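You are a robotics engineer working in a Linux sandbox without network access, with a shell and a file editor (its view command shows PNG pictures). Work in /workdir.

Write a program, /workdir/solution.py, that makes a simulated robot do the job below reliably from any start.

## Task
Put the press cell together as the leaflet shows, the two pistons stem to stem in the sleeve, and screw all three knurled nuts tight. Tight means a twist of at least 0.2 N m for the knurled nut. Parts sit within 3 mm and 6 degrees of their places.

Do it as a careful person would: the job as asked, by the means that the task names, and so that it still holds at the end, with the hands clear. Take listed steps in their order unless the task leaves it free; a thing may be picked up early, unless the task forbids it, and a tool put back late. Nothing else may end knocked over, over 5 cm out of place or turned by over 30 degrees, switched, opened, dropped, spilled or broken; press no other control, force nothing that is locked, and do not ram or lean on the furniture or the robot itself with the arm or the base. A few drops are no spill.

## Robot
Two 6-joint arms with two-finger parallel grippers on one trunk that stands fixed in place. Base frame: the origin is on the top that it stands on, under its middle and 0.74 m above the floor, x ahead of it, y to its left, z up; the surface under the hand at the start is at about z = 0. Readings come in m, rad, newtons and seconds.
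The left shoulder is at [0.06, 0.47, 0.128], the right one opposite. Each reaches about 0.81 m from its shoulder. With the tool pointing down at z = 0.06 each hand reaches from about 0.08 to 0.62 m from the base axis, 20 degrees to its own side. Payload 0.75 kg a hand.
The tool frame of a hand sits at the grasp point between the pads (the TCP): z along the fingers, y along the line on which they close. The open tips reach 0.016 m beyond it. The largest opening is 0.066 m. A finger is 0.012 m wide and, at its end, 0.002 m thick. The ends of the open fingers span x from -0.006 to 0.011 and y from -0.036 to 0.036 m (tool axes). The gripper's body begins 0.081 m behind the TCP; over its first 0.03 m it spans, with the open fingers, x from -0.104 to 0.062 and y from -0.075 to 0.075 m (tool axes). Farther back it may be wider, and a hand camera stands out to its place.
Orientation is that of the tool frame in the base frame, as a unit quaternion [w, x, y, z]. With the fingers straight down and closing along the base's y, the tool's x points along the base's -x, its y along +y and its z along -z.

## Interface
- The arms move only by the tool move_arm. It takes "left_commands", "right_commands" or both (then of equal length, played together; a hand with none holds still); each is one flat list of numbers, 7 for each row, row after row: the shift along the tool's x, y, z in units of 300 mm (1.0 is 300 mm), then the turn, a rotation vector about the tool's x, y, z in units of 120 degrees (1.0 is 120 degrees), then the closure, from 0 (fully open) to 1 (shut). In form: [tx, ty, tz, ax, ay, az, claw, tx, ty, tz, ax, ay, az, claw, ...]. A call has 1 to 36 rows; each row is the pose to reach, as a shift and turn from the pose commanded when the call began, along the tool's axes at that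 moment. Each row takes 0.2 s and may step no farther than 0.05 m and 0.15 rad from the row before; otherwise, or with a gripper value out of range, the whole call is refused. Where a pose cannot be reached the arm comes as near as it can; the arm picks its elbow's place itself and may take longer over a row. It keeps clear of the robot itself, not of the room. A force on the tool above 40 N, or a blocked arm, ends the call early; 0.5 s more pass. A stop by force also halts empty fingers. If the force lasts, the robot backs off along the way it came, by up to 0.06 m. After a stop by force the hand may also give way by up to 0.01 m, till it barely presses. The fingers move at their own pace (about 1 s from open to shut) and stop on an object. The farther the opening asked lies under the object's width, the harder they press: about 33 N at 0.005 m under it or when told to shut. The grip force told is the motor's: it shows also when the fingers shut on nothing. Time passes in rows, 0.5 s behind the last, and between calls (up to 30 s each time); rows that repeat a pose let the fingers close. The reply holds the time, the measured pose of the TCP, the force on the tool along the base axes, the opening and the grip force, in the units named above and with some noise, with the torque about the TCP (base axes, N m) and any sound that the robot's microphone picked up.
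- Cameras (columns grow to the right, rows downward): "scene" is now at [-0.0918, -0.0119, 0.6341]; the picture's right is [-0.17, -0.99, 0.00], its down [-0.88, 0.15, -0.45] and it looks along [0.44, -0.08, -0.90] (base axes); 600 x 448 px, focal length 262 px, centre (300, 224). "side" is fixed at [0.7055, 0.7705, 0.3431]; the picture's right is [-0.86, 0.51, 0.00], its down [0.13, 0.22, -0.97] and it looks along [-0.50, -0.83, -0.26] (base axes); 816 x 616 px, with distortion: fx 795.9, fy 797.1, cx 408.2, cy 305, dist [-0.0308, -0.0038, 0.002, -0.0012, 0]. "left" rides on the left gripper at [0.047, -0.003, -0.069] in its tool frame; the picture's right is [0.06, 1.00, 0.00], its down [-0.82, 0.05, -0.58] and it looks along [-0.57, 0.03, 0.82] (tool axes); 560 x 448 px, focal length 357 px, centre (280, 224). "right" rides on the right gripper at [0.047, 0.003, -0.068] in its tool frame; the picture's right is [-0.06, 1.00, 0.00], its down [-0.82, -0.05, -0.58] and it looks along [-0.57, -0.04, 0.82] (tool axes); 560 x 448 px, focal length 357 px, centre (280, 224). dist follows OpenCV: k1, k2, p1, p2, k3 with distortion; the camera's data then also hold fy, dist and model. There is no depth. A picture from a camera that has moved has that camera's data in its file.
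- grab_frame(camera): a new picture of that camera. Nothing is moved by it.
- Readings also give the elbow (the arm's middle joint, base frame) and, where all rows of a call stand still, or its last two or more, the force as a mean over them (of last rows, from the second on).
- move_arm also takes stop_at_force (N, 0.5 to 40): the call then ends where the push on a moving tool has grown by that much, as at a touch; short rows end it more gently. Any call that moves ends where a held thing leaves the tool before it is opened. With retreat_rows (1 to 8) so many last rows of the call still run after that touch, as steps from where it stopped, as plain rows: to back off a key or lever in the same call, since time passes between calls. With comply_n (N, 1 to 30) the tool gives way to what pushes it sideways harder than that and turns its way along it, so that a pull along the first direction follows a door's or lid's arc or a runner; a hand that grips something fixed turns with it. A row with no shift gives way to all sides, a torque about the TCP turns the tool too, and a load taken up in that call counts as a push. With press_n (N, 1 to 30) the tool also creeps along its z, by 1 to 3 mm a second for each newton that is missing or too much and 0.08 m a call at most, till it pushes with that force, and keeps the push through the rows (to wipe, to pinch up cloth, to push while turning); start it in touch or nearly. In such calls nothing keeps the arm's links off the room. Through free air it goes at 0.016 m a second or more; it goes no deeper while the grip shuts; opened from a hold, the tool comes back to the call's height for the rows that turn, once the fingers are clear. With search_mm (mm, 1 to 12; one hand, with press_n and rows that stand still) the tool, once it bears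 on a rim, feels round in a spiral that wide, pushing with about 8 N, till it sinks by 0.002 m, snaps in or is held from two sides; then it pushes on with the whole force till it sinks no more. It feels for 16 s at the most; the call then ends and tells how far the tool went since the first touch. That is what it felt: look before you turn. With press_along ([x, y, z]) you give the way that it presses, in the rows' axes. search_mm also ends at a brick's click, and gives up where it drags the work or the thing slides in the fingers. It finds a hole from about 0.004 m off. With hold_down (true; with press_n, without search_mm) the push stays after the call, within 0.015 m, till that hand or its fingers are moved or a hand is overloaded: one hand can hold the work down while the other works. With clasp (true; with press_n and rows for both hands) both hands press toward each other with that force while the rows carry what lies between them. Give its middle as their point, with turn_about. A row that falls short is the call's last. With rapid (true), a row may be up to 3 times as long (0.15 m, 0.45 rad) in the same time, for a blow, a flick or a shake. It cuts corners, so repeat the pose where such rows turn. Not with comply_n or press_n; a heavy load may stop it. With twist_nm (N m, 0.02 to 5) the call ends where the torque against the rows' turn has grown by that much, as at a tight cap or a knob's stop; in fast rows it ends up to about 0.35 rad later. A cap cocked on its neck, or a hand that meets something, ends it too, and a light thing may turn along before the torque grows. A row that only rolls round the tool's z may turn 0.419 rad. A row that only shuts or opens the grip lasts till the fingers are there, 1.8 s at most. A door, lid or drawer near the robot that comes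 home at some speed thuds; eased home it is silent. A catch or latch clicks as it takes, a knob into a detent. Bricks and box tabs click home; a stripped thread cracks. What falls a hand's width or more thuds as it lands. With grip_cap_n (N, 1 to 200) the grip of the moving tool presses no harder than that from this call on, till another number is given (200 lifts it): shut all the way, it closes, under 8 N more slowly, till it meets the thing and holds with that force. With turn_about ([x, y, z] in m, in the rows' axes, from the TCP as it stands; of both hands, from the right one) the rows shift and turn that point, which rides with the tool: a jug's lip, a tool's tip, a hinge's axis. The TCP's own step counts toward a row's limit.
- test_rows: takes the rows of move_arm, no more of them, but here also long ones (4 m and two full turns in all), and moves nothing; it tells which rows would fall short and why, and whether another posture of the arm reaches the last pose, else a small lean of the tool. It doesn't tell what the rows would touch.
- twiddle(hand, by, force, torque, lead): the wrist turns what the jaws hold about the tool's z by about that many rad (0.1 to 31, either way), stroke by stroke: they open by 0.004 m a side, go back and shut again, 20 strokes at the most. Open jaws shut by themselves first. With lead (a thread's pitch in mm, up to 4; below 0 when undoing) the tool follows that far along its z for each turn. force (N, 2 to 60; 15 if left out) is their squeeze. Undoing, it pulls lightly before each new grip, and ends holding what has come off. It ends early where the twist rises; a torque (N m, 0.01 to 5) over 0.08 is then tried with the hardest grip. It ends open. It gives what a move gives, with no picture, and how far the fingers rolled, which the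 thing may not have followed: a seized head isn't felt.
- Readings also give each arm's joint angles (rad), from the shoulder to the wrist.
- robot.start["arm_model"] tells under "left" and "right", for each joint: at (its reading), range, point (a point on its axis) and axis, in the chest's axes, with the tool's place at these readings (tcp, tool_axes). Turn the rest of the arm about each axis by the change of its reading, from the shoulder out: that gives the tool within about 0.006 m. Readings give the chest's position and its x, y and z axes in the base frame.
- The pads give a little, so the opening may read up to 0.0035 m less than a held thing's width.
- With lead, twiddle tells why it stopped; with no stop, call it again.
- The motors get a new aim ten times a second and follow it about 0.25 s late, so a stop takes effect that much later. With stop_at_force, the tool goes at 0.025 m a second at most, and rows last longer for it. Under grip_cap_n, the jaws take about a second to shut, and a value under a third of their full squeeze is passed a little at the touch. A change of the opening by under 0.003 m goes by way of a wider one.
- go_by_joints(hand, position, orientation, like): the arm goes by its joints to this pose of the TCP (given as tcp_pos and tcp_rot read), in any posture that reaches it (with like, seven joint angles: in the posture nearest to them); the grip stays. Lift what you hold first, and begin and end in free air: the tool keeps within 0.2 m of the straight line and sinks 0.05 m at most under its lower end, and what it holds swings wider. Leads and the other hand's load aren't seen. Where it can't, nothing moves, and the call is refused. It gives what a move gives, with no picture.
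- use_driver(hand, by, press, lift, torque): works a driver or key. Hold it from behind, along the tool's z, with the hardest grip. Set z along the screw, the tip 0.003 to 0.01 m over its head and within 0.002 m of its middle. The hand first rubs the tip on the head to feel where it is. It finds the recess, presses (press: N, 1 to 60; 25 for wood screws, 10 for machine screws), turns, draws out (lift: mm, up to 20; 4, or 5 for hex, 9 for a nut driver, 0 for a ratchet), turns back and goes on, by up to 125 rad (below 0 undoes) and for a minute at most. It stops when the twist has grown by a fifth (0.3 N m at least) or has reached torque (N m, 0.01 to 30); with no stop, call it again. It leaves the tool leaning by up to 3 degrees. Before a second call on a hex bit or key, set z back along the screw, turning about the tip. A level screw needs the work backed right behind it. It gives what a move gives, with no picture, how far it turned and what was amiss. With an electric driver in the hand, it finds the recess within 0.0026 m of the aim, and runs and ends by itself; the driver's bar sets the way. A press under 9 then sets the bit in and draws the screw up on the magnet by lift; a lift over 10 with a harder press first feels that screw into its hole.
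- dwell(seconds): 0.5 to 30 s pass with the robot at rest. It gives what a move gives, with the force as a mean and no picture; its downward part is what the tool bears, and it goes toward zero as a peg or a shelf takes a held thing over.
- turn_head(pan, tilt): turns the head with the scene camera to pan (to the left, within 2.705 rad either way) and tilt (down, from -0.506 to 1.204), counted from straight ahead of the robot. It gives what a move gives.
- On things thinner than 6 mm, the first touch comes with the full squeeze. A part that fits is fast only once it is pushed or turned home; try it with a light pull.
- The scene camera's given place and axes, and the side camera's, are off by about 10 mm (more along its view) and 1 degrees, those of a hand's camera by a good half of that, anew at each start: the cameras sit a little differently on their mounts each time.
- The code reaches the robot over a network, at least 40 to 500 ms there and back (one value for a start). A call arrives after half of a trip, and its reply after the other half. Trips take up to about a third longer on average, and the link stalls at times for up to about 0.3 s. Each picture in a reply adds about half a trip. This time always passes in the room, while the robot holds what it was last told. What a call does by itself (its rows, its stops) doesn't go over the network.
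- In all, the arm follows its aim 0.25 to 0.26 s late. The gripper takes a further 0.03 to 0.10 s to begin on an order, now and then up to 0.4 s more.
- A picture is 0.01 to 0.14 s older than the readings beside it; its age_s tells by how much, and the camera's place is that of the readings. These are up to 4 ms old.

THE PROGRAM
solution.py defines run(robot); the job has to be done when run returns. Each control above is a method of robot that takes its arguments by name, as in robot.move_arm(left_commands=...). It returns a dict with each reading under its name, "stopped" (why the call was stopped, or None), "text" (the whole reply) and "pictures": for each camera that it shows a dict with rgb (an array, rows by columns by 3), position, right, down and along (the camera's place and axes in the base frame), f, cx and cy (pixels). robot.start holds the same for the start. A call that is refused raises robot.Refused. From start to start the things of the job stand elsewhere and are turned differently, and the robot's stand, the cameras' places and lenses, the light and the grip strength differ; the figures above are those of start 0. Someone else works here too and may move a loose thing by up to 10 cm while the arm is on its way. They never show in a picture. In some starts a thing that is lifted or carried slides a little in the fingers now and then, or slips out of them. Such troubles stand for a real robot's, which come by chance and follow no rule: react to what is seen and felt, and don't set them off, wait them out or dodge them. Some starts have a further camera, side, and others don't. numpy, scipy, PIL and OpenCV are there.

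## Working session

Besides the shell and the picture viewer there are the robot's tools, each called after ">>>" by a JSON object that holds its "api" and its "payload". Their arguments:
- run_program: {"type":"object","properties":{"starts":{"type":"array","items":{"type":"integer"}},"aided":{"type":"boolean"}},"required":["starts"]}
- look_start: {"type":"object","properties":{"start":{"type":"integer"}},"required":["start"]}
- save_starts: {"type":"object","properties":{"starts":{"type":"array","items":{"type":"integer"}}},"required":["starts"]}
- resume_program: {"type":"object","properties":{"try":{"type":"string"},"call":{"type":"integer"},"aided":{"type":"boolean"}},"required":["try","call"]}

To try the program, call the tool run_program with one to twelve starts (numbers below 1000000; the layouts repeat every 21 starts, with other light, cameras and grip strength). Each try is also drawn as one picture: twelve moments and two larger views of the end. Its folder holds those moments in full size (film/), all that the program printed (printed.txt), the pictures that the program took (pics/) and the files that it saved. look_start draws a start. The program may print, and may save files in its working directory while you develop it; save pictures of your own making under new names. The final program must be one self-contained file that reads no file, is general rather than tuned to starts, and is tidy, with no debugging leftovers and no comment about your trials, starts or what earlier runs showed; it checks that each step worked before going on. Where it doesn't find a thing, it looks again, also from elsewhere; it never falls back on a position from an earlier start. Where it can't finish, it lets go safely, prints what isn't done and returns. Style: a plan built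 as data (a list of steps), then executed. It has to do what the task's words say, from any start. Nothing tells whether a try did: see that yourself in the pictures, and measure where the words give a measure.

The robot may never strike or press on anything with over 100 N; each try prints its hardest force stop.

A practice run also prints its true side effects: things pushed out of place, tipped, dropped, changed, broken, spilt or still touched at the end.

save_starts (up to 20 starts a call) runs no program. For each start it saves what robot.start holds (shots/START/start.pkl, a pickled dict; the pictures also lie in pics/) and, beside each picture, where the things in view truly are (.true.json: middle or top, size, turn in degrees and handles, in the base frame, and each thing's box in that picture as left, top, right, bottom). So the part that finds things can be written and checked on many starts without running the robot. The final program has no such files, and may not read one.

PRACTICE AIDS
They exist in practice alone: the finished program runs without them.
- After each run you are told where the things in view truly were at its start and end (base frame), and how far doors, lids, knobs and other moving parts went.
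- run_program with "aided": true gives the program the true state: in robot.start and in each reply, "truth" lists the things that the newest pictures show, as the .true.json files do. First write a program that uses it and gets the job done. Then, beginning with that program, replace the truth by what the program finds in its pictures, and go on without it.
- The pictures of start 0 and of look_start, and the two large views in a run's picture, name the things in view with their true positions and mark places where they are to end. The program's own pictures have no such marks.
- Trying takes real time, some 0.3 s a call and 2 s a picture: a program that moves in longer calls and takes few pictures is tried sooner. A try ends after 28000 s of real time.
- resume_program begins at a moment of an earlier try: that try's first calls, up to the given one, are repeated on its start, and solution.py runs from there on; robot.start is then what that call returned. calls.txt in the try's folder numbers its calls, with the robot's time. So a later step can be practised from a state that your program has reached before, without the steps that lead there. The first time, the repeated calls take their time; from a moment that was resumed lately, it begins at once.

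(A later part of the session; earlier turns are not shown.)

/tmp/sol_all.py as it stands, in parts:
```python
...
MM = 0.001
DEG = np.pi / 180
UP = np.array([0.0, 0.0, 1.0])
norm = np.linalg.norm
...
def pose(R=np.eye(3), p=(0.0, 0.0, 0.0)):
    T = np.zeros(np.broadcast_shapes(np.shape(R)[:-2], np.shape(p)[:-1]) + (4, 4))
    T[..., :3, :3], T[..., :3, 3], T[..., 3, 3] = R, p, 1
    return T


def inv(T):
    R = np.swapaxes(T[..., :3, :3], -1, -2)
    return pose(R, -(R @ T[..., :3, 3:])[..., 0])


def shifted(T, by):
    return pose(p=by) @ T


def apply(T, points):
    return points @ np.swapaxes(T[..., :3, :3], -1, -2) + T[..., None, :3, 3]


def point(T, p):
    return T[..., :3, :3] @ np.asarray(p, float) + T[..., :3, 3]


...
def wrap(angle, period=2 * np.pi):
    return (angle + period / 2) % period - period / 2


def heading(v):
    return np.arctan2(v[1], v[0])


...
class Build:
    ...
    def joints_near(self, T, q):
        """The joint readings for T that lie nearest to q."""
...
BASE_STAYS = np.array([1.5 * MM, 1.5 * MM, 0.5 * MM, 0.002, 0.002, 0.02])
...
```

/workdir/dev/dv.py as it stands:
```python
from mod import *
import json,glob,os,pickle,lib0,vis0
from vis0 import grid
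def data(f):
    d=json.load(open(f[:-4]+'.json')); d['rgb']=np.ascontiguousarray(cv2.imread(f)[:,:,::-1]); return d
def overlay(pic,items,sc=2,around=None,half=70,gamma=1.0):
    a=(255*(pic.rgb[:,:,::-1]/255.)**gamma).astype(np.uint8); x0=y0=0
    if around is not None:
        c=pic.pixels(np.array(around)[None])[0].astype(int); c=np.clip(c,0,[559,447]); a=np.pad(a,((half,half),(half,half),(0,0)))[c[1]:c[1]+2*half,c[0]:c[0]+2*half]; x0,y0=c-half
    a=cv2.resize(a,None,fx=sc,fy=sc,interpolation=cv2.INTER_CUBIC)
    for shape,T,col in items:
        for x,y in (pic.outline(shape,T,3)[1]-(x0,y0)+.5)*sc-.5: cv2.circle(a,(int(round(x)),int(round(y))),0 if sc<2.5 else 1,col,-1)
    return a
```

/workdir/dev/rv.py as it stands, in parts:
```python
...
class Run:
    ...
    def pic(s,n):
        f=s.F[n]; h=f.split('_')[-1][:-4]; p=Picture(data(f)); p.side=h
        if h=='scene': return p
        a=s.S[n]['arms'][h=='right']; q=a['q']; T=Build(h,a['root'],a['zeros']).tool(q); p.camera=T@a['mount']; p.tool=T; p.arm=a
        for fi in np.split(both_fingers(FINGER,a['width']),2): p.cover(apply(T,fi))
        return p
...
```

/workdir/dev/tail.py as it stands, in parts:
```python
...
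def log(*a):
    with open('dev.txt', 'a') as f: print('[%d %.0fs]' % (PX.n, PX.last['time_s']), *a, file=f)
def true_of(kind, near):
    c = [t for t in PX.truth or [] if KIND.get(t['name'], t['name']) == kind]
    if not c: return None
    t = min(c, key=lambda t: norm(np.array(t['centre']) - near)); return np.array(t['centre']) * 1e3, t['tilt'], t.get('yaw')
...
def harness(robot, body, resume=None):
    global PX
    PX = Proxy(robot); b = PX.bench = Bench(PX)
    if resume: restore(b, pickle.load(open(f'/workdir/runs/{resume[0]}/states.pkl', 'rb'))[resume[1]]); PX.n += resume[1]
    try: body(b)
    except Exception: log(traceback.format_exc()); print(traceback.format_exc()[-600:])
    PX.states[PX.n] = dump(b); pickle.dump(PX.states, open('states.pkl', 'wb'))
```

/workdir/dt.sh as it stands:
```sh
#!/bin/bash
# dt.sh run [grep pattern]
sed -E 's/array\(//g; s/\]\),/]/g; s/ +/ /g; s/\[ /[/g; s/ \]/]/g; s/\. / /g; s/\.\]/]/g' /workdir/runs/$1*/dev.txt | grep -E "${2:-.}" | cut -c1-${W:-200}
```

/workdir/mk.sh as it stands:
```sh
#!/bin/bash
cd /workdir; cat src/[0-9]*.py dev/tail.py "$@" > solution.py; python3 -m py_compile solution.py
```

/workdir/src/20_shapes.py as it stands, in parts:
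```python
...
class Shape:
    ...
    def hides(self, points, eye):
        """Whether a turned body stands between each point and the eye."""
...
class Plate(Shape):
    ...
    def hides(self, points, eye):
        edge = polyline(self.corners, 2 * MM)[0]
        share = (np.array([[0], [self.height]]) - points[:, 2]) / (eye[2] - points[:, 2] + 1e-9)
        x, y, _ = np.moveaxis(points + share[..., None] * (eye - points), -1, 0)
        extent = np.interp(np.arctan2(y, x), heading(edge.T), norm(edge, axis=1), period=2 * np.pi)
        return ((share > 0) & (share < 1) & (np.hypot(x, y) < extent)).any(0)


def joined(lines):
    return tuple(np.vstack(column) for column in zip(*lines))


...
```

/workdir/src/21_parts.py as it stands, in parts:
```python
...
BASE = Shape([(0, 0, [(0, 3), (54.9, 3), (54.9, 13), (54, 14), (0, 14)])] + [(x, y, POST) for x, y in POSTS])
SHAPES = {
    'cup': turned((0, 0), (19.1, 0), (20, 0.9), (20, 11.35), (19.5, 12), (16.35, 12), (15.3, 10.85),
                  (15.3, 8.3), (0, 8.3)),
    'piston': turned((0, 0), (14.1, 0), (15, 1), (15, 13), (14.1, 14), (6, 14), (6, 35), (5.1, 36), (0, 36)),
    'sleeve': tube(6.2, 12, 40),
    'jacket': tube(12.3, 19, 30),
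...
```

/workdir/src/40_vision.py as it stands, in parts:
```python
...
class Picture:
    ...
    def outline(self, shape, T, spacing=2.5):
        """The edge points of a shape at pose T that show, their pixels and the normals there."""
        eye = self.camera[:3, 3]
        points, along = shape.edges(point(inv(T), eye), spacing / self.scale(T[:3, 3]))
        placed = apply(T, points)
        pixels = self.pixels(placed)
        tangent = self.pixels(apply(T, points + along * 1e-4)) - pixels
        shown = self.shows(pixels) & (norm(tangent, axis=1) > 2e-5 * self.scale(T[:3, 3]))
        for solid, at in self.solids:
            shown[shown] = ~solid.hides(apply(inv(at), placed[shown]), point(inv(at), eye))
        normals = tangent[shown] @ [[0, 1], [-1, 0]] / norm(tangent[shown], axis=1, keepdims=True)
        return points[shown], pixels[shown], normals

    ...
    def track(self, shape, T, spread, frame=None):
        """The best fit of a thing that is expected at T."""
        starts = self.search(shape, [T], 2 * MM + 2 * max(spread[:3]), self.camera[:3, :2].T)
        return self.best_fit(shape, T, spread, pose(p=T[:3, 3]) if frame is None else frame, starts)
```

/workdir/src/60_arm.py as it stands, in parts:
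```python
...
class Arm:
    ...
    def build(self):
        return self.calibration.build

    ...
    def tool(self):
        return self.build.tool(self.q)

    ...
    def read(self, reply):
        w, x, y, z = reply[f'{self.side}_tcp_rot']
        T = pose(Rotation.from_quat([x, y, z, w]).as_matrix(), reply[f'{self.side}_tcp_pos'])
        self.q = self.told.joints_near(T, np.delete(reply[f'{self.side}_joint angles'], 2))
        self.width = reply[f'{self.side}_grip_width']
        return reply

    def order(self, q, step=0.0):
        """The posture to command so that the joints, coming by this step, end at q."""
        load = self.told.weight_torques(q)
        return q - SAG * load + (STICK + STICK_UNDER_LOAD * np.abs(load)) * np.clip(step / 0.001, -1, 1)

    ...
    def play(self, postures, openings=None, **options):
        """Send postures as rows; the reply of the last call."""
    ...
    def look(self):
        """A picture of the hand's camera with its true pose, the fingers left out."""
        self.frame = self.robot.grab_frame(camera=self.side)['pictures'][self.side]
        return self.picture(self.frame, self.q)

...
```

```bash
cd /workdir; W=230 ./dt.sh 019
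```

```text
[243 492s] leg nut [284 -342 9] right grip 0 0 cost 2.1 2.3 0.0 None
[245 498s] sight nut 0.77 61 [-1.4 0.2 -0.1] [282.6 -341.8 8.9] ([284., -342., 9] 0, 114.0)
[247 501s] sight nut 0.78 68 [-0.1 0.2 0.4] [282.4 -341.6 9.3] ([284., -342., 9] 0, 114.0)
[249 506s] at grasp [0.2 -0 -0.4]
[250 506s] sight nut 0.56 101 [-0.4 -0.2 -0.3] [282.1 -341.8 9] ([284., -342., 9] 0, 114.0)
[253 510s] hold nut 0.62 54 [-0.3 0.4 0.4 -0.3 0 -0] loose 0.62 [-0.4 0.4 0.7 -0.4 -0 -0.1] w 24.3
[253 510s] at [283.7 -339.5 54.1] tilt 0.4 ([285., -340., 55] 0, 113.0)
[255 514s] hold nut 0.59 54 [-0.1 -0 0.2 -0.1 -0 0] loose 0.62 [-0.1 -0.1 0.4 -0.3 -0.2 0] w 24.3
[255 514s] at [306.8 -11.6 149.2] tilt 0.3 ([308., -12., 149] 0, 140.0)
[255 514s] base 0.68 105 [-1.9 0.5 -0.1 -0 0 0.7] [267.5 -36 -0.1] ([269., -36., 62] 0, -57.0)
[257 519s] hold nut 0.61 55 [-0 0 -0 -0.1 -0.1 -0] loose 0.63 [0.3 -0 -0.4 -0.7 0.5 0] w 24.3
[257 519s] at [304.8 -11.4 149] tilt 0.2 ([306., -11., 149] 0, -53.0)
[257 519s] base 0.55 205 [-0 -1.6 -0.2 0 0 -0.7] [267.5 -37.6 -0.3] ([269., -36., 62] 0, -57.0)
[259 522s] hold nut 0.62 55 [0.2 0.1 -0.3 -0.1 0.3 -0] loose 0.63 [0.3 0.1 -0.6 -0.3 0.8 -0] w 24.3
[259 522s] at [305.1 -13.7 138.1] tilt 0.3 ([306., -13., 138] 0, -54.0)
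[259 522s] base 0.58 203 [-1 -0.7 0.1 0 0 0] [266.5 -38.3 -0.1] ([269., -36., 62] 0, -57.0)
[263 529s] settled [0.3 0.6 12.4]
[264 532s] pushed 4 [1.7 1 8] [-2.6, -4.2, -5.1]
[265 532s] down q5 -2.86 [1.7 1 8] [-2.6, -4.2, -5.1] [0.12, -0.21, 0.0] w 24.3 None ([306., -13., 131] 0, -54.0) ([269., -37., 62] 0, -57.0)
[265 532s] sweep 5.700000000000001
[267 534s] pull 4.4 q5 -2.86 [1.7 0.7 12.4] [-1.0, -0.7, -2.0] [-0.05, -0.07, -0.01] w 24.3 None ([307., -13., 135] 1, -55.0) ([270., -37., 62] 0, -58.0)
[268 534s] hold nut 0.62 56 [0.4 0.2 -0 0.2 0.6 -0] loose 0.64 [0.5 0.2 -0.3 0.4 1.4 -0.1] w 24.3
[268 534s] at [305.7 -13.8 135.5] tilt 1.6 ([307., -13., 135] 1, -55.0)
[268 534s] base 0.58 205 [-0.1 -0.5 -0 0 0 -0.2] [266.4 -38.8 -0.2] ([270., -37., 62] 0, -58.0)
[272 542s] settled [-0.9 -1.2 13.4]
[273 545s] pushed 4 [-1 -0.4 8.4] [5.8, 12.5, 9.6]
[274 545s] down q5 -2.85 [-1 -0.4 8.4] [5.8, 12.5, 9.6] [-0.32, 0.17, 0.0] w 24.0 None ([303., -15., 133] 6, -58.0) ([270., -37., 62] 0, -58.0)
[276 548s] stroke q5 -2.06 [-1 0.7 8.6] [-3.8, -6.0, -2.8] [0.16, -0.04, -0.01] w 24.0 None ([304., -14., 133] 5, -104.0) ([270., -37., 62] 0, -58.0)
[278 551s] pull 4.7 q5 -2.06 [-0.6 1 13.3] [7.4, 11.5, 4.3] [-0.14, 0.14, 0.04] w 24.0 None ([304., -13., 138] 5, -104.0) ([270., -37., 62] 0, -58.0)
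[279 554s] pushed 4 [1.4 1.2 6.1] [-1.3, -4.2, -4.4]
[280 554s] down q5 -2.06 [1.4 1.2 6.1] [-1.3, -4.2, -4.4] [0.34, -0.24, 0.03] w 24.0 None ([307., -13., 131] 0, -104.0) ([270., -37., 62] 0, -57.0)
[282 557s] stroke q5 -1.26 [0.6 1.3 6.2] [2.5, 3.4, -2.4] [-0.02, -0.16, 0.0] w 24.0 None ([307., -13., 131] 0, -150.0) ([270., -37., 62] 0, -58.0)
[284 560s] pull 0.8 q5 -1.26 [-0.3 0.6 7] [-3.6, -6.1, -9.2] [-0.01, -0.09, -0.04] w 24.0 None ([305., -14., 131] 1, -151.0) ([269., -37., 63] 1, -58.0)
[285 562s] pushed 4 [0.3 0.9 6.6] [-3.8, -7.2, -7.6]
[286 562s] down q5 -1.26 [0.3 0.9 6.6] [-3.8, -7.2, -7.6] [0.35, -0.32, 0.0] w 24.0 None ([306., -14., 131] 1, -151.0) ([269., -37., 63] 1, -58.0)
[288 566s] stroke q5 -0.45 [0.7 1.2 6.2] [3.1, 8.6, 0.0] [-0.1, 0.02, 0.0] w 24.0 None ([306., -14., 131] 0, 163.0) ([270., -37., 63] 0, -58.0)
[290 569s] pull 1.2 q5 -0.45 [-0.8 -0 7.4] [-5.3, -9.1, -11.3] [0.21, -0.05, 0.03] w 24.0 None ([305., -15., 132] 1, 163.0) ([269., -38., 63] 1, -58.0)
[291 571s] pushed 4 [1.7 1.6 5.7] [1.2, 1.0, -2.5]
[292 571s] down q5 -0.46 [1.7 1.6 5.7] [1.2, 1.0, -2.5] [0.37, -0.24, 0.02] w 24.0 None ([307., -14., 130] 0, 163.0) ([270., -37., 62] 0, -58.0)
[294 578s] stroke q5 2.85 [3 1.1 5.1] [-1.0, -3.6, -4.4] [0.36, -0.34, -0.01] w 24.0 None ([307., -14., 130] 0, -27.0) ([270., -37., 62] 0, -58.0)
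[296 581s] pull 0.9 q5 2.85 [2 0.1 6] [1.8, 2.0, -4.3] [-0.16, -0.01, 0.03] w 24.0 None ([307., -14., 130] 1, -27.0) ([270., -37., 63] 1, -58.0)
[297 584s] pushed 5 [2.4 0.4 5.8] [8.3, 11.8, 3.5]
[298 584s] down q5 2.85 [2.4 0.4 5.8] [8.3, 11.8, 3.5] [-0.21, 0.28, 0.04] w 24.0 None ([307., -14., 130] 0, -27.0) ([270., -37., 63] 0, -58.0)
[302 591s] base 0.62 330 [1.9 0.9 -0.2 -0 0 -1] [268.3 -37.9 -0.3] ([270., -37., 62] 0, -58.0)
[302 591s] nut 0.55 107 h 5.8 [1.1 0.8 1.6]
[307 598s] grip q5 -2.83 [0.1 0.5 8] [3.8, 7.3, 3.1] [-0.23, 0.19, 0.0] w 24.0 None ([308., -14., 130] 0, -27.0) ([270., -37., 62] 0, -58.0)
[309 604s] stroke q5 2.86 [0.4 0.5 6.9] [-5.6, -10.5, -2.5] [0.22, -0.35, 0.06] w 24.0 None ([308., -14., 128] 0, 7.0) ([270., -37., 62] 0, -58.0)
[313 611s] base 0.62 318 [-0.1 -0.3 -0 0 0 0] [268.2 -38.2 -0.4] ([270., -37., 62] 0, -58.0)
[313 611s] nut 0.59 101 h 4.6 [0.7 0.6 1.4]
[315 614s] grip q5 -2.84 [-0.1 0.6 5.1] [6.9, 11.9, 4.9] [-0.26, 0.17, -0.01] w 24.0 None ([308., -14., 128] 0, 7.0) ([270., -37., 62] 0, -58.0)
[317 619s] stroke q5 2.86 [0.1 0.3 4] [3.3, 8.8, 3.4] [-0.26, 0.08, 0.02] w 24.0 None ([308., -14., 127] 0, 42.0) ([270., -37., 62] 0, -58.0)
[321 627s] base 0.54 329 [-0.2 0.1 -0.2 -0 -0 -0.1] [268 -38.1 -0.5] ([270., -37., 62] 0, -58.0)
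[321 627s] nut 0.58 97 h 3.5 [0 0.2 -0.2]
[324 630s] grip q5 -2.84 [-0.5 0.2 5.3] [6.5, 12.5, 5.4] [-0.29, 0.21, -0.01] w 24.5 None ([308., -14., 127] 0, 42.0) ([270., -37., 62] 0, -58.0)
[326 636s] stroke q5 2.86 [0.6 -0.9 4.2] [-5.1, -7.9, -1.9] [0.24, -0.24, 0.04] w 24.5 None ([308., -14., 126] 0, 76.0) ([271., -37., 62] 0, -59.0)
[330 643s] base 0.53 333 [-0.3 -1 -0.1 -0 -0 -0] [267.7 -39.1 -0.6] ([271., -37., 62] 0, -59.0)
[330 643s] nut 0.57 96 h 2.4 [0.3 0.6 -1.7]
[333 647s] grip q5 -2.84 [-1.1 -0.1 2.6] [-4.5, -9.2, -3.3] [0.3, -0.12, 0.0] w 24.0 None ([308., -14., 126] 0, 76.0) ([271., -37., 62] 0, -59.0)
[336 660s] stroke q5 2.85 [1.6 -0.8 2.1] [-2.6, -7.1, -0.2] [0.36, -0.03, 0.06] w 24.0 None ([310., -14., 125] 0, 109.0) ([272., -37., 62] 0, -59.0)
[340 667s] base 0.40 343 [-0.6 -0.2 -0.1 0 0 0.1] [267.1 -39.3 -0.7] ([272., -37., 62] 0, -59.0)
[340 667s] nut 0.58 96 h 1.2 [1.5 0.6 -1.2]
[343 671s] grip q5 -2.85 [-0.1 -0.6 0.9] [-2.0, -4.9, -1.0] [0.23, -0.12, 0.04] w 24.0 None ([310., -14., 125] 0, 109.0) ([272., -37., 62] 0, -59.0)
[346 683s] stroke q5 2.85 [1.5 -0.1 0.7] [1.8, 2.5, 0.0] [0.25, 0.08, 0.06] w 24.0 None ([310., -13., 124] 0, 143.0) ([272., -36., 62] 0, -59.0)
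[350 691s] base 0.40 359 [0.4 1 -0.2 -0 0 0.5] [268.1 -38.2 -0.8] ([273., -36., 62] 0, -59.0)
[350 691s] nut 0.54 96 h 0.1 [2 1.8 -1.3]
[354 697s] grip q5 -2.85 [-0.1 0.3 1.1] [-0.7, -1.5, -0.9] [0.05, -0.01, 0.0] w 24.0 None ([310., -13., 124] 0, 143.0) ([273., -36., 62] 0, -59.0)
[357 711s] stroke q5 2.84 [2.5 1.5 5.1] [8.0, 11.8, 3.5] [-0.18, 0.14, 0.06] w 22.0 None ([308., -22., 127] 3, -125.0) ([272., -40., 64] 3, -64.0)
[361 719s] base 0.35 395 [1.3 0.6 -0.1 -0 0 0.3] [269 -38.5 -0.7] ([276., -38., 62] 0, -65.0)
[361 719s] nut 0.28 95 h -1.0 [0.8 -4.7 0.3]
[366 726s] grip q5 -2.86 [6.2 -4.2 -1.1] [7.9, 7.0, 1.7] [-0.31, 0.03, -0.02] w 24.0 None ([316., -18., 123] 0, -124.0) ([277., -38., 62] 0, -63.0)
[367 733s] move_arm STOPPED stopped in row 17 (right hand): the held thing left the tool; the commanded pose is now the measured one
[368 733s] stroke q5 -1.15 [-0.6 3.2 2.4] [5.6, 11.3, 4.8] [-0.31, 0.09, -0.02] w 0.0 None ([324., -28., 123] 0, -135.0) ([282., -41., 62] 0, -73.0)
[368 733s] time_s: 732.7
left_tcp_pos: [0.2699, 0.4268, 0.3574]
left_tcp_rot: [0.17, 0.098, 0.98, -0.018]
left_wrist_force: [0.2, 1.0, 0.1]
left_moment: [0.01, 0.0, -0.01]
left_grip_width: 0.0462
left_gripper_force: 0.0
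left_joint angles: [0.204, -0.6, 0.0, 1.7, 0.0, 1.698, 0.005]
left_elbow: [-0.0581, 0.4942, 0.409]
right_tcp_pos: [0.307, -0.011, 0.1422]
right_tcp_rot: [-0.011, 0.899, -0.438, 0.006]
right_wrist_force: [5.6, 11.3, 4.8]
right_moment: [-0.31, 0.09, -0.02]
right_grip_width: 0.0
right_gripper_force: 21.1
right_joint angles: [1.082, 0.592, 0.0, 0.988, -0.014, 1.541, -1.152]
right_elbow: [0.1619, -0.2791, 0.3439]
right joints allow a turn about the tool's z of: [4.189, -1.745]
chest position: [-0.0001, 0.0, 0.128]
chest axes: [[1.0, 0.0, 0.0], [0.0, 1.0, 0.0], [0.0, 0.0, 1.0]]
head pan, tilt: [0.086, 0.993]
stopped in row 17 (right hand): the held thing left the tool; the commanded pose is now the measured one
[370 735s] dwell q5 -1.16 [-0.7 3.4 2] [3.8, 8.8, 4.6] [-0.27, 0.06, 0.0] w 0.0 None ([324., -28., 123] 0, -135.0) ([282., -41., 62] 0, -73.0)
[372 737s] relaxed q5 -1.16 [-0.9 3.5 2] [3.4, 8.9, 2.1] [-0.28, 0.09, -0.02] w 0.0 None ([324., -28., 123] 0, -135.0) ([282., -41., 62] 0, -73.0)
[373 738s] creep 0.0042 -1.1554 [-0.28, 0.09, -0.02]
[374 740s] creep 0.0028 -1.1501 [0.31, -0.09, 0.02]
[375 741s] creep 0.0069 -1.1501 [0.21, -0.06, 0.01]
[376 743s] creep 0.0063 -1.1456 [0.25, -0.1, 0.01]
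[377 744s] creep 0.0040 -1.1393 [0.09, 0.02, 0.02]
[378 746s] creep 0.0009 -1.1322 [0.05, 0.01, 0.06]
[379 747s] creep 0.0049 -1.1322 [0.06, 0.04, 0.02]
[380 749s] creep 0.0044 -1.1277 [0.09, 0.01, 0.02]
[381 750s] creep 0.0021 -1.1213 [-0.01, 0.04, 0.02]
[382 751s] creep 0.0059 -1.1211 [-0.05, 0.08, 0.03]
[383 753s] creep 0.0055 -1.1167 [-0.09, 0.12, 0.05]
[384 754s] creep 0.0021 -1.1093 [-0.26, 0.21, 0.02]
[385 754s] end q5 -1.11 [-0.8 3.7 3.2] [5.0, 8.2, 3.2] [-0.26, 0.21, 0.02] w 0.0 None ([324., -28., 123] 0, -135.0) ([282., -41., 62] 0, -73.0)
```

```bash
cd /workdir && cat > dev/e12.py <<'EOF'
def body(b):
    a = b.arms[1]
    def st(t):
        r = PX.last; a.look(); log(t, 'q5 %.3f lag %.4f' % (a.q[5], q[5] - a.q[5]), a.tool[:3, 3] * 1e3, r['right_wrist_force'], r['right_moment'], 'w %.1f' % (a.width * 1e3), r['right_gripper_force'], r.get('heard'), true_of('nut', a.tool[:3, 3]), true_of('press cell base', a.tool[:3, 3]))
    q = a.build.joints_near(shifted(a.tool, -4 * MM * UP), a.q)
    for k in range(14):
        q[5] += 0.4; a.play([a.order(q - [0, 0, 0, 0, 0, d]) for d in (0.28, 0.14, 0, 0)]); st('run')
        if PX.last['right_moment'][2] > 0.13 or k == 10: break
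    hi = 0
    for k in range(40):
        q[5] += 0.05; a.play([a.order(q)] * 3); st('creep'); hi += PX.last['right_moment'][2] > 0.15
        if hi > 10: break
def run(robot): harness(robot, body, ('019_start3', 354))
EOF
./mk.sh dev/e12.py
```

```text
(no output)
```

>>> {"api": "resume_program", "payload": {"try": "019_start3", "call": 354, "aided": true}}

```text
start 3: the program ran to its end; ended at 757 s after 62 calls; force stops 0; side effects: ssc nut0 is still touched; picture: runs/020_start3/film.png
truly, at the start (base frame, m): press cell base middle [0.269, -0.036, 0.062], turned -57.0 degrees; insulating cup middle [0.231, 0.08, 0.006], turned 35.0 degrees; cell piston middle [0.074, -0.061, 0.018], turned 171.0 degrees; pellet sleeve middle [0.132, 0.107, 0.02], turned -4.0 degrees; steel jacket middle [0.112, 0.269, 0.015], turned -6.0 degrees; cell piston middle [0.436, -0.277, 0.018], turned -89.0 degrees; insulating cup middle [0.346, -0.136, 0.006], turned -53.0 degrees; three-armed top plate middle [0.18, -0.255, 0.006], turned -47.0 degrees; knurled nut middle [0.284, -0.342, 0.009], turned 114.0 degrees; knurled nut middle [0.464, -0.089, 0.009], turned -31.0 degrees; knurled nut middle [0.251, -0.178, 0.009], turned -164.0 degrees; leaflet middle [0.503, 0.101, 0.133], turned -48.0 degrees
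truly, at the end (base frame, m): press cell base middle [0.272, -0.038, 0.063], turned -62.0 degrees; insulating cup middle [0.272, -0.038, 0.02], turned 82.0 degrees; cell piston middle [0.272, -0.039, 0.04], turned 177.0 degrees; pellet sleeve middle [0.272, -0.039, 0.056], turned -143.0 degrees; steel jacket middle [0.272, -0.039, 0.051], turned -143.0 degrees; cell piston middle [0.271, -0.04, 0.076], turned -87.0 degrees; insulating cup middle [0.271, -0.04, 0.096], turned -68.0 degrees; three-armed top plate middle [0.28, -0.034, 0.109], turned -62.0 degrees; knurled nut middle [0.31, -0.018, 0.124], turned -125.0 degrees; knurled nut middle [0.464, -0.089, 0.009], turned -31.0 degrees; knurled nut middle [0.251, -0.178, 0.009], turned -164.0 degrees; leaflet middle [0.503, 0.101, 0.133], turned -48.0 degrees
```

```bash
cd /workdir; W=230 ./dt.sh 020
```

```text
[358 700s] run q5 -2.452 lag 0.0026 [305.1 -14.9 141.6] [7.5, 14.3, 9.5] [-0.25, 0.29, 0.03] w 24.0 29.9 None ([310., -13., 124] 0, 120.0) ([273., -36., 62] 0, -59.0)
[360 702s] run q5 -2.057 lag 0.0080 [305.4 -14.1 141.7] [5.0, 10.6, 3.2] [-0.41, 0.0, 0.04] w 24.0 30.0 None ([311., -14., 124] 0, 98.0) ([273., -36., 62] 0, -59.0)
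[362 704s] run q5 -1.658 lag 0.0088 [305.8 -13.5 141.8] [2.3, 3.8, 0.0] [0.22, -0.06, 0.08] w 24.0 29.9 None ([311., -14., 124] 0, 75.0) ([273., -36., 63] 0, -60.0)
[364 706s] run q5 -1.261 lag 0.0122 [306.2 -12.9 142.4] [-0.1, 2.0, -0.3] [0.34, -0.28, 0.09] w 24.0 29.8 None ([310., -15., 125] 1, 53.0) ([273., -37., 63] 1, -60.0)
[366 708s] run q5 -0.856 lag 0.0064 [306.7 -12.8 142.8] [2.4, 4.1, -0.3] [0.43, -0.11, 0.05] w 24.0 29.7 None ([309., -16., 125] 1, 30.0) ([272., -37., 63] 1, -60.0)
[368 710s] run q5 -0.458 lag 0.0088 [307.5 -13.1 143] [5.5, 10.3, 3.5] [0.01, -0.16, 0.05] w 24.0 29.9 None ([309., -16., 125] 2, 8.0) ([272., -37., 63] 2, -60.0)
[370 712s] run q5 -0.057 lag 0.0075 [308.4 -14 143.3] [1.7, 1.7, 0.1] [0.17, -0.3, 0.06] w 24.0 29.5 None ([309., -17., 125] 2, -15.0) ([272., -37., 63] 2, -60.0)
[372 714s] run q5 0.343 lag 0.0079 [309.3 -15.2 143.2] [0.7, -1.8, -0.1] [0.36, -0.27, 0.04] w 24.0 30.2 None ([308., -17., 126] 2, -38.0) ([272., -38., 63] 2, -60.0)
[374 716s] run q5 0.746 lag 0.0050 [309.7 -16.4 143.5] [4.7, 6.4, 2.8] [-0.2, 0.27, 0.04] w 24.0 30.0 None ([308., -17., 126] 2, -61.0) ([272., -38., 63] 2, -60.0)
[376 719s] run q5 1.137 lag 0.0136 [310.5 -17.1 142.9] [1.6, -1.2, 0.0] [0.04, -0.1, 0.07] w 24.0 29.6 None ([309., -16., 125] 2, -84.0) ([272., -37., 63] 2, -60.0)
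[378 721s] run q5 1.545 lag 0.0059 [310.5 -17.9 142.7] [-2.5, -7.7, 0.4] [0.17, -0.02, 0.13] w 24.0 29.4 None ([309., -16., 125] 1, -107.0) ([272., -37., 63] 1, -60.0)
[380 723s] creep q5 1.590 lag 0.0107 [310.6 -17.9 142.5] [2.6, -1.0, -0.1] [-0.22, 0.21, 0.11] w 24.0 30.5 None ([309., -15., 125] 1, -109.0) ([272., -37., 63] 1, -60.0)
[382 724s] creep q5 1.640 lag 0.0108 [310.7 -17.9 142.4] [-0.4, -6.0, -0.1] [0.03, -0.01, 0.14] w 24.0 29.8 None ([309., -15., 124] 1, -112.0) ([272., -37., 63] 1, -60.0)
[384 726s] creep q5 1.690 lag 0.0107 [310.7 -17.9 142.2] [5.4, 5.0, 1.9] [-0.32, 0.2, 0.11] w 24.0 29.9 None ([310., -15., 124] 1, -115.0) ([273., -37., 63] 1, -60.0)
[386 728s] creep q5 1.736 lag 0.0143 [310.6 -17.9 142.1] [4.3, 2.8, 1.5] [-0.21, 0.18, 0.19] w 24.0 30.0 None ([310., -15., 124] 1, -116.0) ([273., -37., 63] 1, -60.0)
[388 730s] creep q5 1.786 lag 0.0151 [310.5 -17.8 142] [4.0, 2.8, 1.5] [-0.23, 0.17, 0.19] w 24.0 29.7 None ([310., -15., 124] 1, -118.0) ([273., -37., 63] 1, -60.0)
[390 732s] creep q5 1.833 lag 0.0180 [310.4 -17.7 141.8] [4.2, 4.2, 0.7] [-0.19, 0.18, 0.23] w 23.8 29.5 None ([310., -15., 124] 1, -119.0) ([273., -37., 63] 1, -60.0)
[392 734s] creep q5 1.885 lag 0.0153 [310.3 -17.3 141.6] [5.0, 4.6, 2.4] [-0.3, 0.17, 0.22] w 24.0 30.2 None ([310., -15., 124] 1, -120.0) ([273., -37., 63] 1, -60.0)
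[394 736s] creep q5 1.932 lag 0.0192 [310.4 -16.9 141.2] [4.8, 5.1, 1.7] [-0.09, 0.01, 0.19] w 24.0 29.5 None ([311., -15., 124] 0, -120.0) ([273., -37., 63] 0, -60.0)
[396 738s] creep q5 1.990 lag 0.0103 [309.9 -16.3 141.2] [6.7, 9.2, 3.0] [-0.29, 0.16, 0.14] w 24.0 29.7 None ([311., -15., 123] 0, -120.0) ([273., -37., 63] 0, -60.0)
[398 740s] creep q5 2.037 lag 0.0133 [309 -16.7 141.9] [-3.6, -6.9, -0.2] [0.39, -0.45, 0.15] w 23.8 30.2 None ([310., -15., 124] 1, -121.0) ([273., -37., 63] 1, -60.0)
[400 742s] creep q5 2.089 lag 0.0121 [308.8 -16.3 141.8] [5.8, 7.0, 2.8] [-0.25, 0.17, 0.15] w 24.0 29.6 None ([310., -15., 124] 1, -121.0) ([273., -37., 63] 1, -60.0)
[402 744s] creep q5 2.134 lag 0.0163 [308.5 -16.1 141.9] [-1.8, -5.3, 0.3] [0.4, -0.23, 0.15] w 24.0 30.4 None ([310., -15., 124] 1, -121.0) ([273., -37., 63] 1, -60.0)
[404 746s] creep q5 2.181 lag 0.0200 [308.5 -15.7 141.7] [-0.4, -2.5, 0.5] [0.33, -0.16, 0.26] w 24.0 30.1 None ([310., -15., 124] 1, -121.0) ([273., -37., 63] 1, -60.0)
[406 748s] creep q5 2.230 lag 0.0206 [308.1 -15.5 142] [0.3, -1.5, 0.3] [0.32, -0.07, 0.32] w 24.0 29.4 None ([310., -16., 124] 1, -122.0) ([273., -37., 63] 1, -60.0)
[408 749s] creep q5 2.282 lag 0.0185 [308 -16 142] [-3.4, -8.9, 1.1] [0.34, -0.17, 0.27] w 24.0 29.7 None ([310., -17., 124] 1, -123.0) ([273., -38., 63] 1, -61.0)
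[410 751s] creep q5 2.332 lag 0.0183 [308.2 -16.3 141.8] [0.2, -1.5, 0.5] [-0.03, 0.0, 0.27] w 24.0 30.1 None ([310., -17., 124] 1, -124.0) ([272., -38., 63] 1, -62.0)
[412 753s] creep q5 2.382 lag 0.0186 [308.3 -15.9 141.8] [2.8, 1.7, 0.9] [-0.06, 0.02, 0.25] w 24.0 30.0 None ([311., -18., 124] 1, -125.0) ([273., -38., 63] 1, -62.0)
[414 755s] creep q5 2.441 lag 0.0097 [308.7 -15.3 141.6] [4.6, 6.5, 1.9] [-0.1, -0.05, 0.11] w 24.0 29.4 None ([311., -18., 124] 1, -125.0) ([273., -38., 63] 1, -62.0)
[416 757s] creep q5 2.485 lag 0.0155 [308.5 -15 141.9] [3.8, 4.9, -0.1] [0.14, -0.02, 0.16] w 23.8 30.1 None ([310., -18., 124] 1, -125.0) ([272., -38., 63] 1, -62.0)
```

```bash
cd /workdir && tail -1 runs/020_start3/log.jsonl | python3 -c "
import json,sys
d=json.loads(sys.stdin.read())
for t in d['truth']: print(t)
print({k:v for k,v in d.items() if k!='truth'})"; cat runs/020_start3/printed.txt; ls runs/020_start3/pics | tail -4; ls runs/019_start3/pics | tail -40; cat dev/rv.py
```

```text
{'name': 'press cell base', 'centre': [0.272, -0.038, 0.063], 'size': [0.11, 0.11, 0.125], 'yaw': -62.0, 'tilt': 1, 'foot_top_z': [0.0, 0.126]}
{'name': 'insulating cup', 'centre': [0.272, -0.038, 0.02], 'size': [0.04, 0.04, 0.012], 'yaw': 82.0, 'tilt': 1, 'foot_top_z': [0.014, 0.027]}
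{'name': 'cell piston', 'centre': [0.272, -0.039, 0.04], 'size': [0.03, 0.03, 0.036], 'yaw': 177.0, 'tilt': 1, 'foot_top_z': [0.022, 0.059]}
{'name': 'pellet sleeve', 'centre': [0.272, -0.039, 0.056], 'size': [0.024, 0.024, 0.04], 'yaw': -143.0, 'tilt': 1, 'foot_top_z': [0.036, 0.077]}
{'name': 'steel jacket', 'centre': [0.272, -0.039, 0.051], 'size': [0.038, 0.038, 0.03], 'yaw': -143.0, 'tilt': 1, 'foot_top_z': [0.036, 0.067]}
{'name': 'cell piston', 'centre': [0.271, -0.04, 0.076], 'size': [0.03, 0.03, 0.036], 'yaw': -87.0, 'tilt': 179, 'foot_top_z': [0.058, 0.095]}
{'name': 'insulating cup', 'centre': [0.271, -0.04, 0.096], 'size': [0.04, 0.04, 0.012], 'yaw': -68.0, 'tilt': 179, 'foot_top_z': [0.09, 0.103]}
{'name': 'three-armed top plate', 'centre': [0.28, -0.034, 0.109], 'size': [0.101, 0.09, 0.012], 'yaw': -62.0, 'tilt': 1, 'foot_top_z': [0.102, 0.115]}
{'name': 'knurled nut', 'centre': [0.31, -0.018, 0.124], 'size': [0.025, 0.025, 0.018], 'yaw': -125.0, 'tilt': 1, 'foot_top_z': [0.115, 0.133]}
{'name': 'knurled nut', 'centre': [0.464, -0.089, 0.009], 'size': [0.025, 0.025, 0.018], 'yaw': -31.0, 'tilt': 0, 'foot_top_z': [0.0, 0.018]}
{'name': 'knurled nut', 'centre': [0.251, -0.178, 0.009], 'size': [0.025, 0.025, 0.018], 'yaw': -164.0, 'tilt': 0, 'foot_top_z': [0.0, 0.018]}
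{'name': 'leaflet', 'centre': [0.503, 0.101, 0.133], 'size': [0.42, 0.193, 0.265], 'yaw': -48.0, 'tilt': 0, 'foot_top_z': [0.0, 0.265]}
{'stopped': None, 'taken': '', 'n': 416, 'call': 'grab_frame', 'kw': {'camera': 'right'}, 'by': ['<module>', 'run', 'harness', 'body', 'st', 'look']}
470_right.json
470_right.png
472_right.json
472_right.png
366_right.json
366_right.png
368_right.json
368_right.png
372_right.json
372_right.png
375_right.json
375_right.png
377_right.json
377_right.png
381_right.json
381_right.png
385_right.json
385_right.png
388_right.json
388_right.png
392_right.json
392_right.png
395_right.json
395_right.png
399_right.json
399_right.png
403_right.json
403_right.png
407_right.json
407_right.png
410_right.json
410_right.png
415_right.json
415_right.png
420_right.json
420_right.png
422_right.json
422_right.png
424_right.json
424_right.png
426_right.json
426_right.png
439_right.json
439_right.png
from dv import *
KIND={'insulating cup':'cup','cell piston':'piston','pellet sleeve':'sleeve','steel jacket':'jacket','three-armed top plate':'plate','knurled nut':'nut'}
class Run:
    def __init__(s,name):
        s.dir=glob.glob(f'/workdir/runs/{name}*' if '_' not in name else f'/workdir/runs/{name}')[0]; s.S=pickle.load(open(s.dir+'/states.pkl','rb')); s.L={l['n']:l for l in map(json.loads,open(s.dir+'/log.jsonl'))}
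        s.F={int(os.path.basename(f).split('_')[0]):f for f in glob.glob(s.dir+'/pics/*.png') if not os.path.basename(f).startswith('000')}
        ns=[l['n'] for l in map(json.loads,open(s.dir+'/log.jsonl')) if l['call']=='grab_frame']; s.F=dict(zip(ns[::-1],[s.F[k] for k in sorted(s.F)[::-1]]))
    def pic(s,n):
        f=s.F[n]; h=f.split('_')[-1][:-4]; p=Picture(data(f)); p.side=h
        if h=='scene': return p
        a=s.S[n]['arms'][h=='right']; q=a['q']; T=Build(h,a['root'],a['zeros']).tool(q); p.camera=T@a['mount']; p.tool=T; p.arm=a
        for fi in np.split(both_fingers(FINGER,a['width']),2): p.cover(apply(T,fi))
        return p
    def parts(s,n): return [(SHAPES[d['kind']],d['pose']) for d in s.S[n]['parts']]
if __name__=='__main__':
    import sys
    r=Run(sys.argv[1]); ims=[]; sc=float(os.environ.get('SC',1))
    for n in map(int,sys.argv[2:]):
        p=r.pic(n); it=[(sh,T,(0,0,255)) for sh,T in r.parts(n) if point(inv(p.camera),T[:3,3])[2]>.03]+([(BASE,r.S[n]['base'],(0,255,0))] if r.S[n]['base'] is not None else [])
        a=overlay(p,[] if os.environ.get('RAW') else it,sc=sc,gamma=.8); cv2.putText(a,str(n),(4,16),0,.6,(0,255,255)); ims.append(a)
    cv2.imwrite('/workdir/v/a.png',grid(ims,int(os.environ.get('COLS',min(len(ims),max(1,int(3/sc)))))))
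```

```bash
cd /workdir/dev && RAW=1 timeout 100 python3 rv.py 019 259 265 302 307 350 354 && echo ok
```

```text
ok
```

View /workdir/v/a.png

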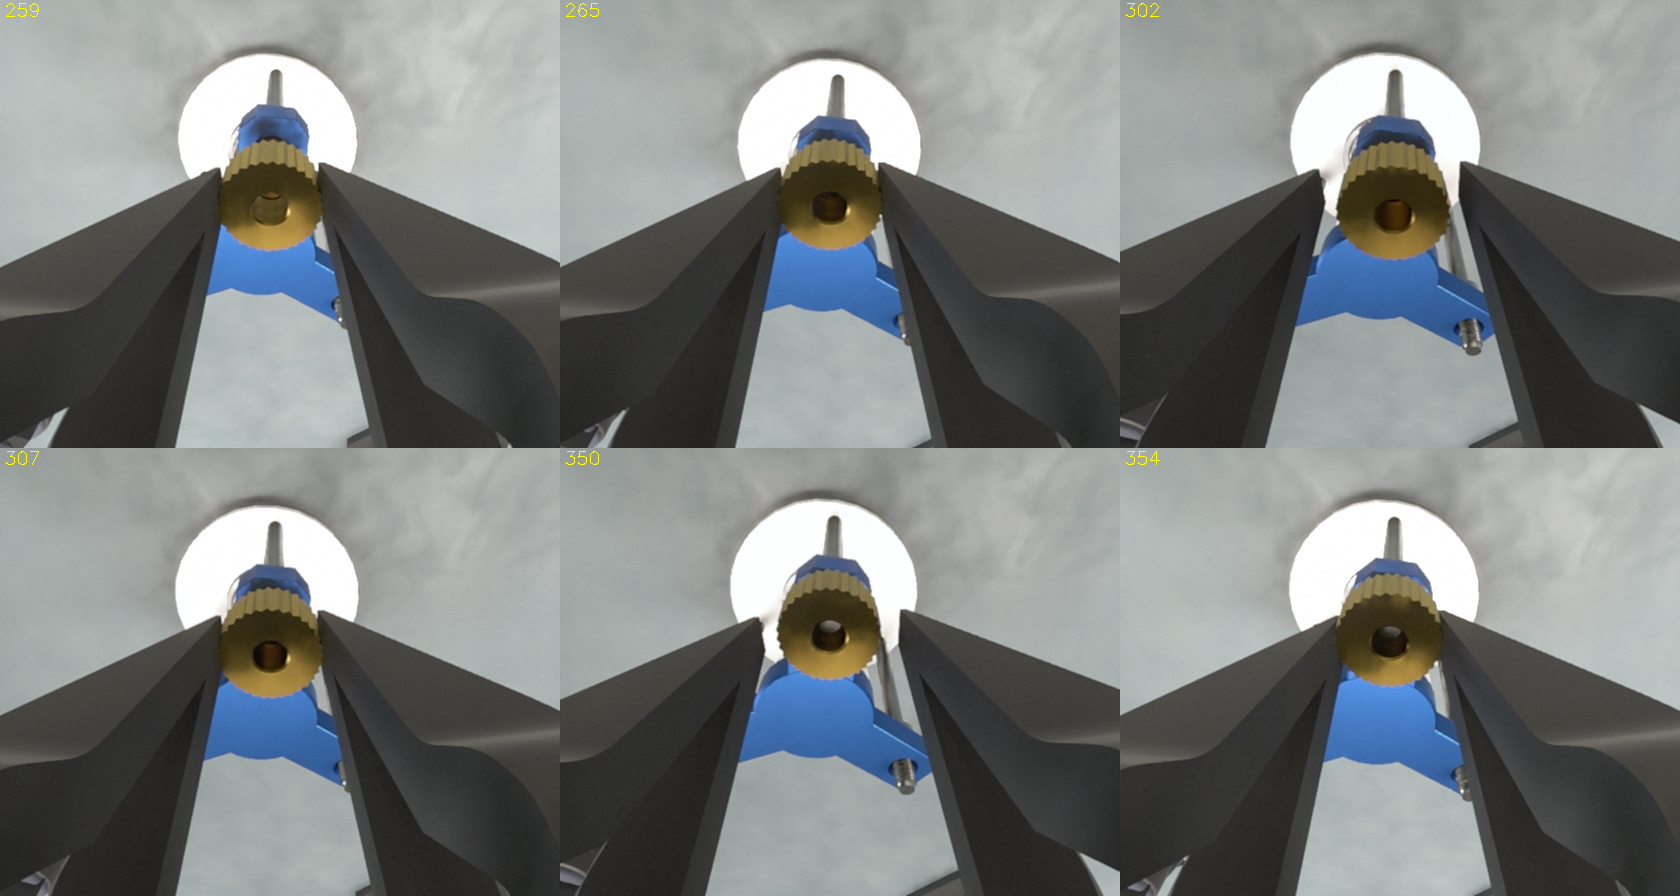

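```bash
cd /workdir && python3 - <<'EOF'
p='src/20_shapes.py'; s=open(p).read()
s+='''

class Group:
    """Shapes that stand together, each at its pose."""

    def __init__(self, members):
        self.members = members

    def edges(self, eye, gap):
        lines = []
        for shape, at in self.members:
            points, along = shape.edges(point(inv(at), eye), gap * norm(eye - at[:3, 3]) / norm(eye))
            points, along = apply(at, points), along @ at[:3, :3].T
            shown = in_sight(points, eye, [member for member in self.members if member[1] is not at])
            lines.append((points[shown], along[shown]))
        return joined(lines)


def in_sight(points, eye, solids):
    """Which points are hidden from the eye by none of the solids, each a shape and its pose."""
    shown = np.ones(len(points), bool)
    for solid, at in solids:
        shown[shown] = ~solid.hides(apply(inv(at), points[shown]), point(inv(at), eye))
    return shown
'''
open(p,'w').write(s)
p='src/40_vision.py'; s=open(p).read()
s=s.replace('''        for solid, at in self.solids:
            shown[shown] = ~solid.hides(apply(inv(at), placed[shown]), point(inv(at), eye))
''','''        shown[shown] = in_sight(placed[shown], eye, self.solids)
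''')
open(p,'w').write(s)
EOF
cat dev/dv.py dev/mod.py
cat > dev/t32.py <<'EOF'
from rv import *
import time,sys
r=Run(sys.argv[1])
for n in sorted(r.F):
    S=r.S.get(n)
    if not S: continue
    p=r.pic(n); B=S['base']
    if norm(p.tool[:2,3]-B[:2,3])>.2: continue
    tb=[t for t in r.L[n]['truth'] if t['name']=='press cell base']
    if not tb: continue
    tb=tb[0]
    G=Group([(BASE,pose())]+[(SHAPES[d['kind']],inv(B)@d['pose']) for d in S['parts'] if d['seated']])
    loose=[(SHAPES[d['kind']],d['pose'] if i!=p.arm['part'] else p.tool@p.arm['hold']) for i,d in enumerate(S['parts']) if not d['seated']]
    p.solids=loose+[(s,B@a) for s,a in G.members[1:]]; f0=p.track(BASE,B,BASE_STAYS)
    p.solids=loose; t=time.time(); f=p.track(G,B,BASE_STAYS*[1.6,1.6,1,1,1,1.6]); t=time.time()-t
    e=lambda f:np.r_[f.pose[:3,3]*1e3-np.r_[tb['centre'][:2],0]*1e3,wrap(heading(f.pose[:3,0])/DEG-tb['yaw'],120)].round(1)
    print(n,'%.2f'%f0.score,f0.points,e(f0),'| %.2f'%f.score,f.points,e(f),'tilt',tb['tilt'],'%.1fs'%t)
EOF
cd dev; timeout 500 python3 t32.py 019
```

```text
from mod import *
import json,glob,os,pickle,lib0,vis0
from vis0 import grid
def data(f):
    d=json.load(open(f[:-4]+'.json')); d['rgb']=np.ascontiguousarray(cv2.imread(f)[:,:,::-1]); return d
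def overlay(pic,items,sc=2,around=None,half=70,gamma=1.0):
    a=(255*(pic.rgb[:,:,::-1]/255.)**gamma).astype(np.uint8); x0=y0=0
    if around is not None:
        c=pic.pixels(np.array(around)[None])[0].astype(int); c=np.clip(c,0,[559,447]); a=np.pad(a,((half,half),(half,half),(0,0)))[c[1]:c[1]+2*half,c[0]:c[0]+2*half]; x0,y0=c-half
    a=cv2.resize(a,None,fx=sc,fy=sc,interpolation=cv2.INTER_CUBIC)
    for shape,T,col in items:
        for x,y in (pic.outline(shape,T,3)[1]-(x0,y0)+.5)*sc-.5: cv2.circle(a,(int(round(x)),int(round(y))),0 if sc<2.5 else 1,col,-1)
    return a
import os; os.environ["OMP_NUM_THREADS"]=os.environ["OPENBLAS_NUM_THREADS"]="1"
import glob
_src=''.join(open(f).read() for f in sorted(glob.glob('/workdir/src/[0-9]*.py')))
open('/tmp/sol_all.py','w').write(_src)
exec(compile(_src,'/tmp/sol_all.py','exec'))
np.set_printoptions(suppress=True,linewidth=200,precision=4)
255 0.67 95 [-1.4  0.1 -0.2  0.8] | 0.72 318 [-0.8  0.1  0.1  0.2] tilt 0 0.8s
257 0.56 200 [-1.6 -1.6 -0.5  0. ] | 0.66 370 [-0.9 -1.3 -0.3  0.2] tilt 0 0.8s
259 0.57 209 [-2.6 -2.3 -0.1  0. ] | 0.61 368 [-0.9 -1.2 -0.3  0.1] tilt 0 1.1s
265 0.57 201 [-2.6 -1.4 -0.1  0.1] | 0.64 376 [-1.6 -0.8 -0.2  0.2] tilt 0 0.8s
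267 0.52 214 [-3.5 -1.7 -0.1  0.8] | 0.61 378 [-2.6 -1.2 -0.2  0.8] tilt 0 0.8s
268 0.57 211 [-3.6 -1.8 -0.2  0.8] | 0.64 362 [-2.6 -1.2 -0.2  0.8] tilt 0 0.8s
274 0.64 203 [-3.4 -1.6 -0.2  0.7] | 0.66 379 [-2.4 -0.9 -0.2  0.7] tilt 0 0.8s
276 0.69 346 [-2.8 -0.4 -0.2  0.5] | 0.65 773 [-2.8 -0.5 -0.1  0.5] tilt 0 0.9s
278 0.69 340 [-2.8 -0.3 -0.2  0.6] | 0.66 784 [-2.7 -0.4 -0.1  0.4] tilt 0 0.8s
280 0.72 353 [-2.9 -0.4 -0.1 -0.5] | 0.65 725 [-3.  -0.6  0.  -0.4] tilt 0 0.9s
282 0.80 197 [-3.   0.2 -0.3  1.2] | 0.61 681 [-3.  -0.   0.4  0.6] tilt 0 0.9s
284 0.74 196 [-2.   0.1 -0.2  1.1] | 0.52 713 [-2.2 -0.2  0.8  0.4] tilt 1 0.9s
286 0.71 214 [-1.5  0.5 -0.3  1. ] | 0.53 706 [-1.7  0.2  0.6  0.3] tilt 1 1.0s
288 0.63 107 [-1.9  0.1 -0.3  1. ] | 0.65 491 [-2.2 -0.2  0.7  1.1] tilt 0 0.8s
290 0.52 123 [-0.9  0.3 -0.1  1.8] | 0.56 508 [-3.3  0.1  0.1  0.4] tilt 1 1.3s
292 0.66 103 [-2.1  0.5 -0.2  0.2] | 0.68 489 [-2.2  0.3  0.1  0.3] tilt 0 0.8s
294 0.66 373 [-1.1 -0.9 -0.3  0.3] | 0.61 765 [-1.2 -1.  -0.2  0.3] tilt 0 0.8s
296 0.67 359 [-1.5 -1.2 -0.5  0. ] | 0.59 769 [-2.1 -1.9 -0.1 -0.4] tilt 1 0.9s
298 0.67 385 [-1.5 -1.1 -0.4  0. ] | 0.58 780 [-1.9 -1.7 -0.1 -0.3] tilt 0 0.8s
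302 0.63 309 [-1.7 -0.9 -0.4 -0.2] | 0.68 627 [-1.7 -0.9 -0.3 -0.2] tilt 0 0.9s
307 0.64 201 [-1.9 -1.4 -0.5 -0.3] | 0.68 374 [-1.7 -1.4 -0.2 -0.1] tilt 0 0.8s
309 0.71 345 [-1.1 -0.9 -0.4 -0. ] | 0.64 748 [-1.2 -1.  -0.2 -0. ] tilt 0 0.9s
313 0.61 308 [-1.9 -1.3 -0.5 -0. ] | 0.65 611 [-1.9 -1.3 -0.6 -0. ] tilt 0 0.9s
315 0.61 221 [-3.  -1.9 -0.5  0. ] | 0.66 404 [-1.8 -1.3 -0.6  0.1] tilt 0 0.8s
317 0.71 345 [-1.5 -1.1 -0.5  0.1] | 0.65 750 [-1.6 -1.2 -0.4  0.1] tilt 0 0.9s
321 0.48 313 [-2.6 -1.4 -0.7  0.5] | 0.39 582 [-2.3 -1.1 -1.4  0.5] tilt 0 0.8s
324 0.54 234 [-2.3 -1.7 -0.9  0.9] | 0.45 383 [-2.1 -1.8 -1.   1.2] tilt 0 0.8s
326 0.57 369 [-2.8 -2.5 -0.7  1.2] | 0.44 761 [-2.3 -1.8 -0.8  1.8] tilt 0 0.9s
330 0.45 321 [-4.6 -2.4 -0.7  2.9] | 0.30 681 [-4.3 -2.  -0.9  2.8] tilt 0 0.8s
333 0.39 245 [-4.1 -2.4 -0.7  3.4] | 0.30 461 [-4.  -2.6 -0.7  3.6] tilt 0 0.8s
336 0.41 405 [-4.1 -3.5 -0.7  2.8] | 0.32 797 [-2.1 -1.8 -0.8  4.5] tilt 0 0.9s
340 0.39 338 [-4.9 -2.3 -0.7  2.4] | 0.28 672 [-4.6 -1.9 -0.6  2.2] tilt 0 0.9s
343 0.41 252 [-4.4 -2.2 -0.8  2.6] | 0.31 453 [-3.7 -2.4 -0.7  3.4] tilt 0 0.9s
346 0.41 425 [-3.5 -3.6 -0.7  3.1] | 0.33 768 [-0.7 -2.4 -1.   3.3] tilt 0 0.9s
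350 0.41 339 [-5.  -2.2 -0.7  2.9] | 0.29 685 [-5.2 -2.2 -0.7  2.8] tilt 0 0.8s
354 0.37 259 [-4.9 -2.  -0.7  2.7] | 0.29 462 [-3.7 -2.3 -0.7  4. ] tilt 0 0.8s
357 0.34 420 [-0.8 -0.3 -0.8  7.1] | 0.30 725 [-0.9 -0.6 -0.5  6.6] tilt 3 0.9s
361 0.39 361 [-5.3 -0.5 -0.7  6.5] | 0.25 672 [-8.6 -1.4 -1.  10.1] tilt 0 0.9s
366 0.33 293 [-6.2  1.3 -0.6  8.1] | 0.24 511 [-6.3 -5.4 -0.8  5.3] tilt 0 0.8s
368 0.29 192 [-15.2  -1.   -0.7  14.8] | 0.17 757 [-14.4   2.   -0.6  16.1] tilt 0 0.9s
370 0.30 194 [-15.9   0.5  -0.7  18.1] | 0.17 743 [-14.1   2.1  -0.6  16.2] tilt 0 1.1s
372 0.28 187 [-14.5  -1.5  -0.7  15.2] | 0.18 715 [-10.4  -1.8  -0.8  18.5] tilt 0 1.0s
385 0.28 187 [-13.4   2.1  -0.5  18.3] | 0.19 730 [-12.9   1.   -0.7  19. ] tilt 0 1.3s
```

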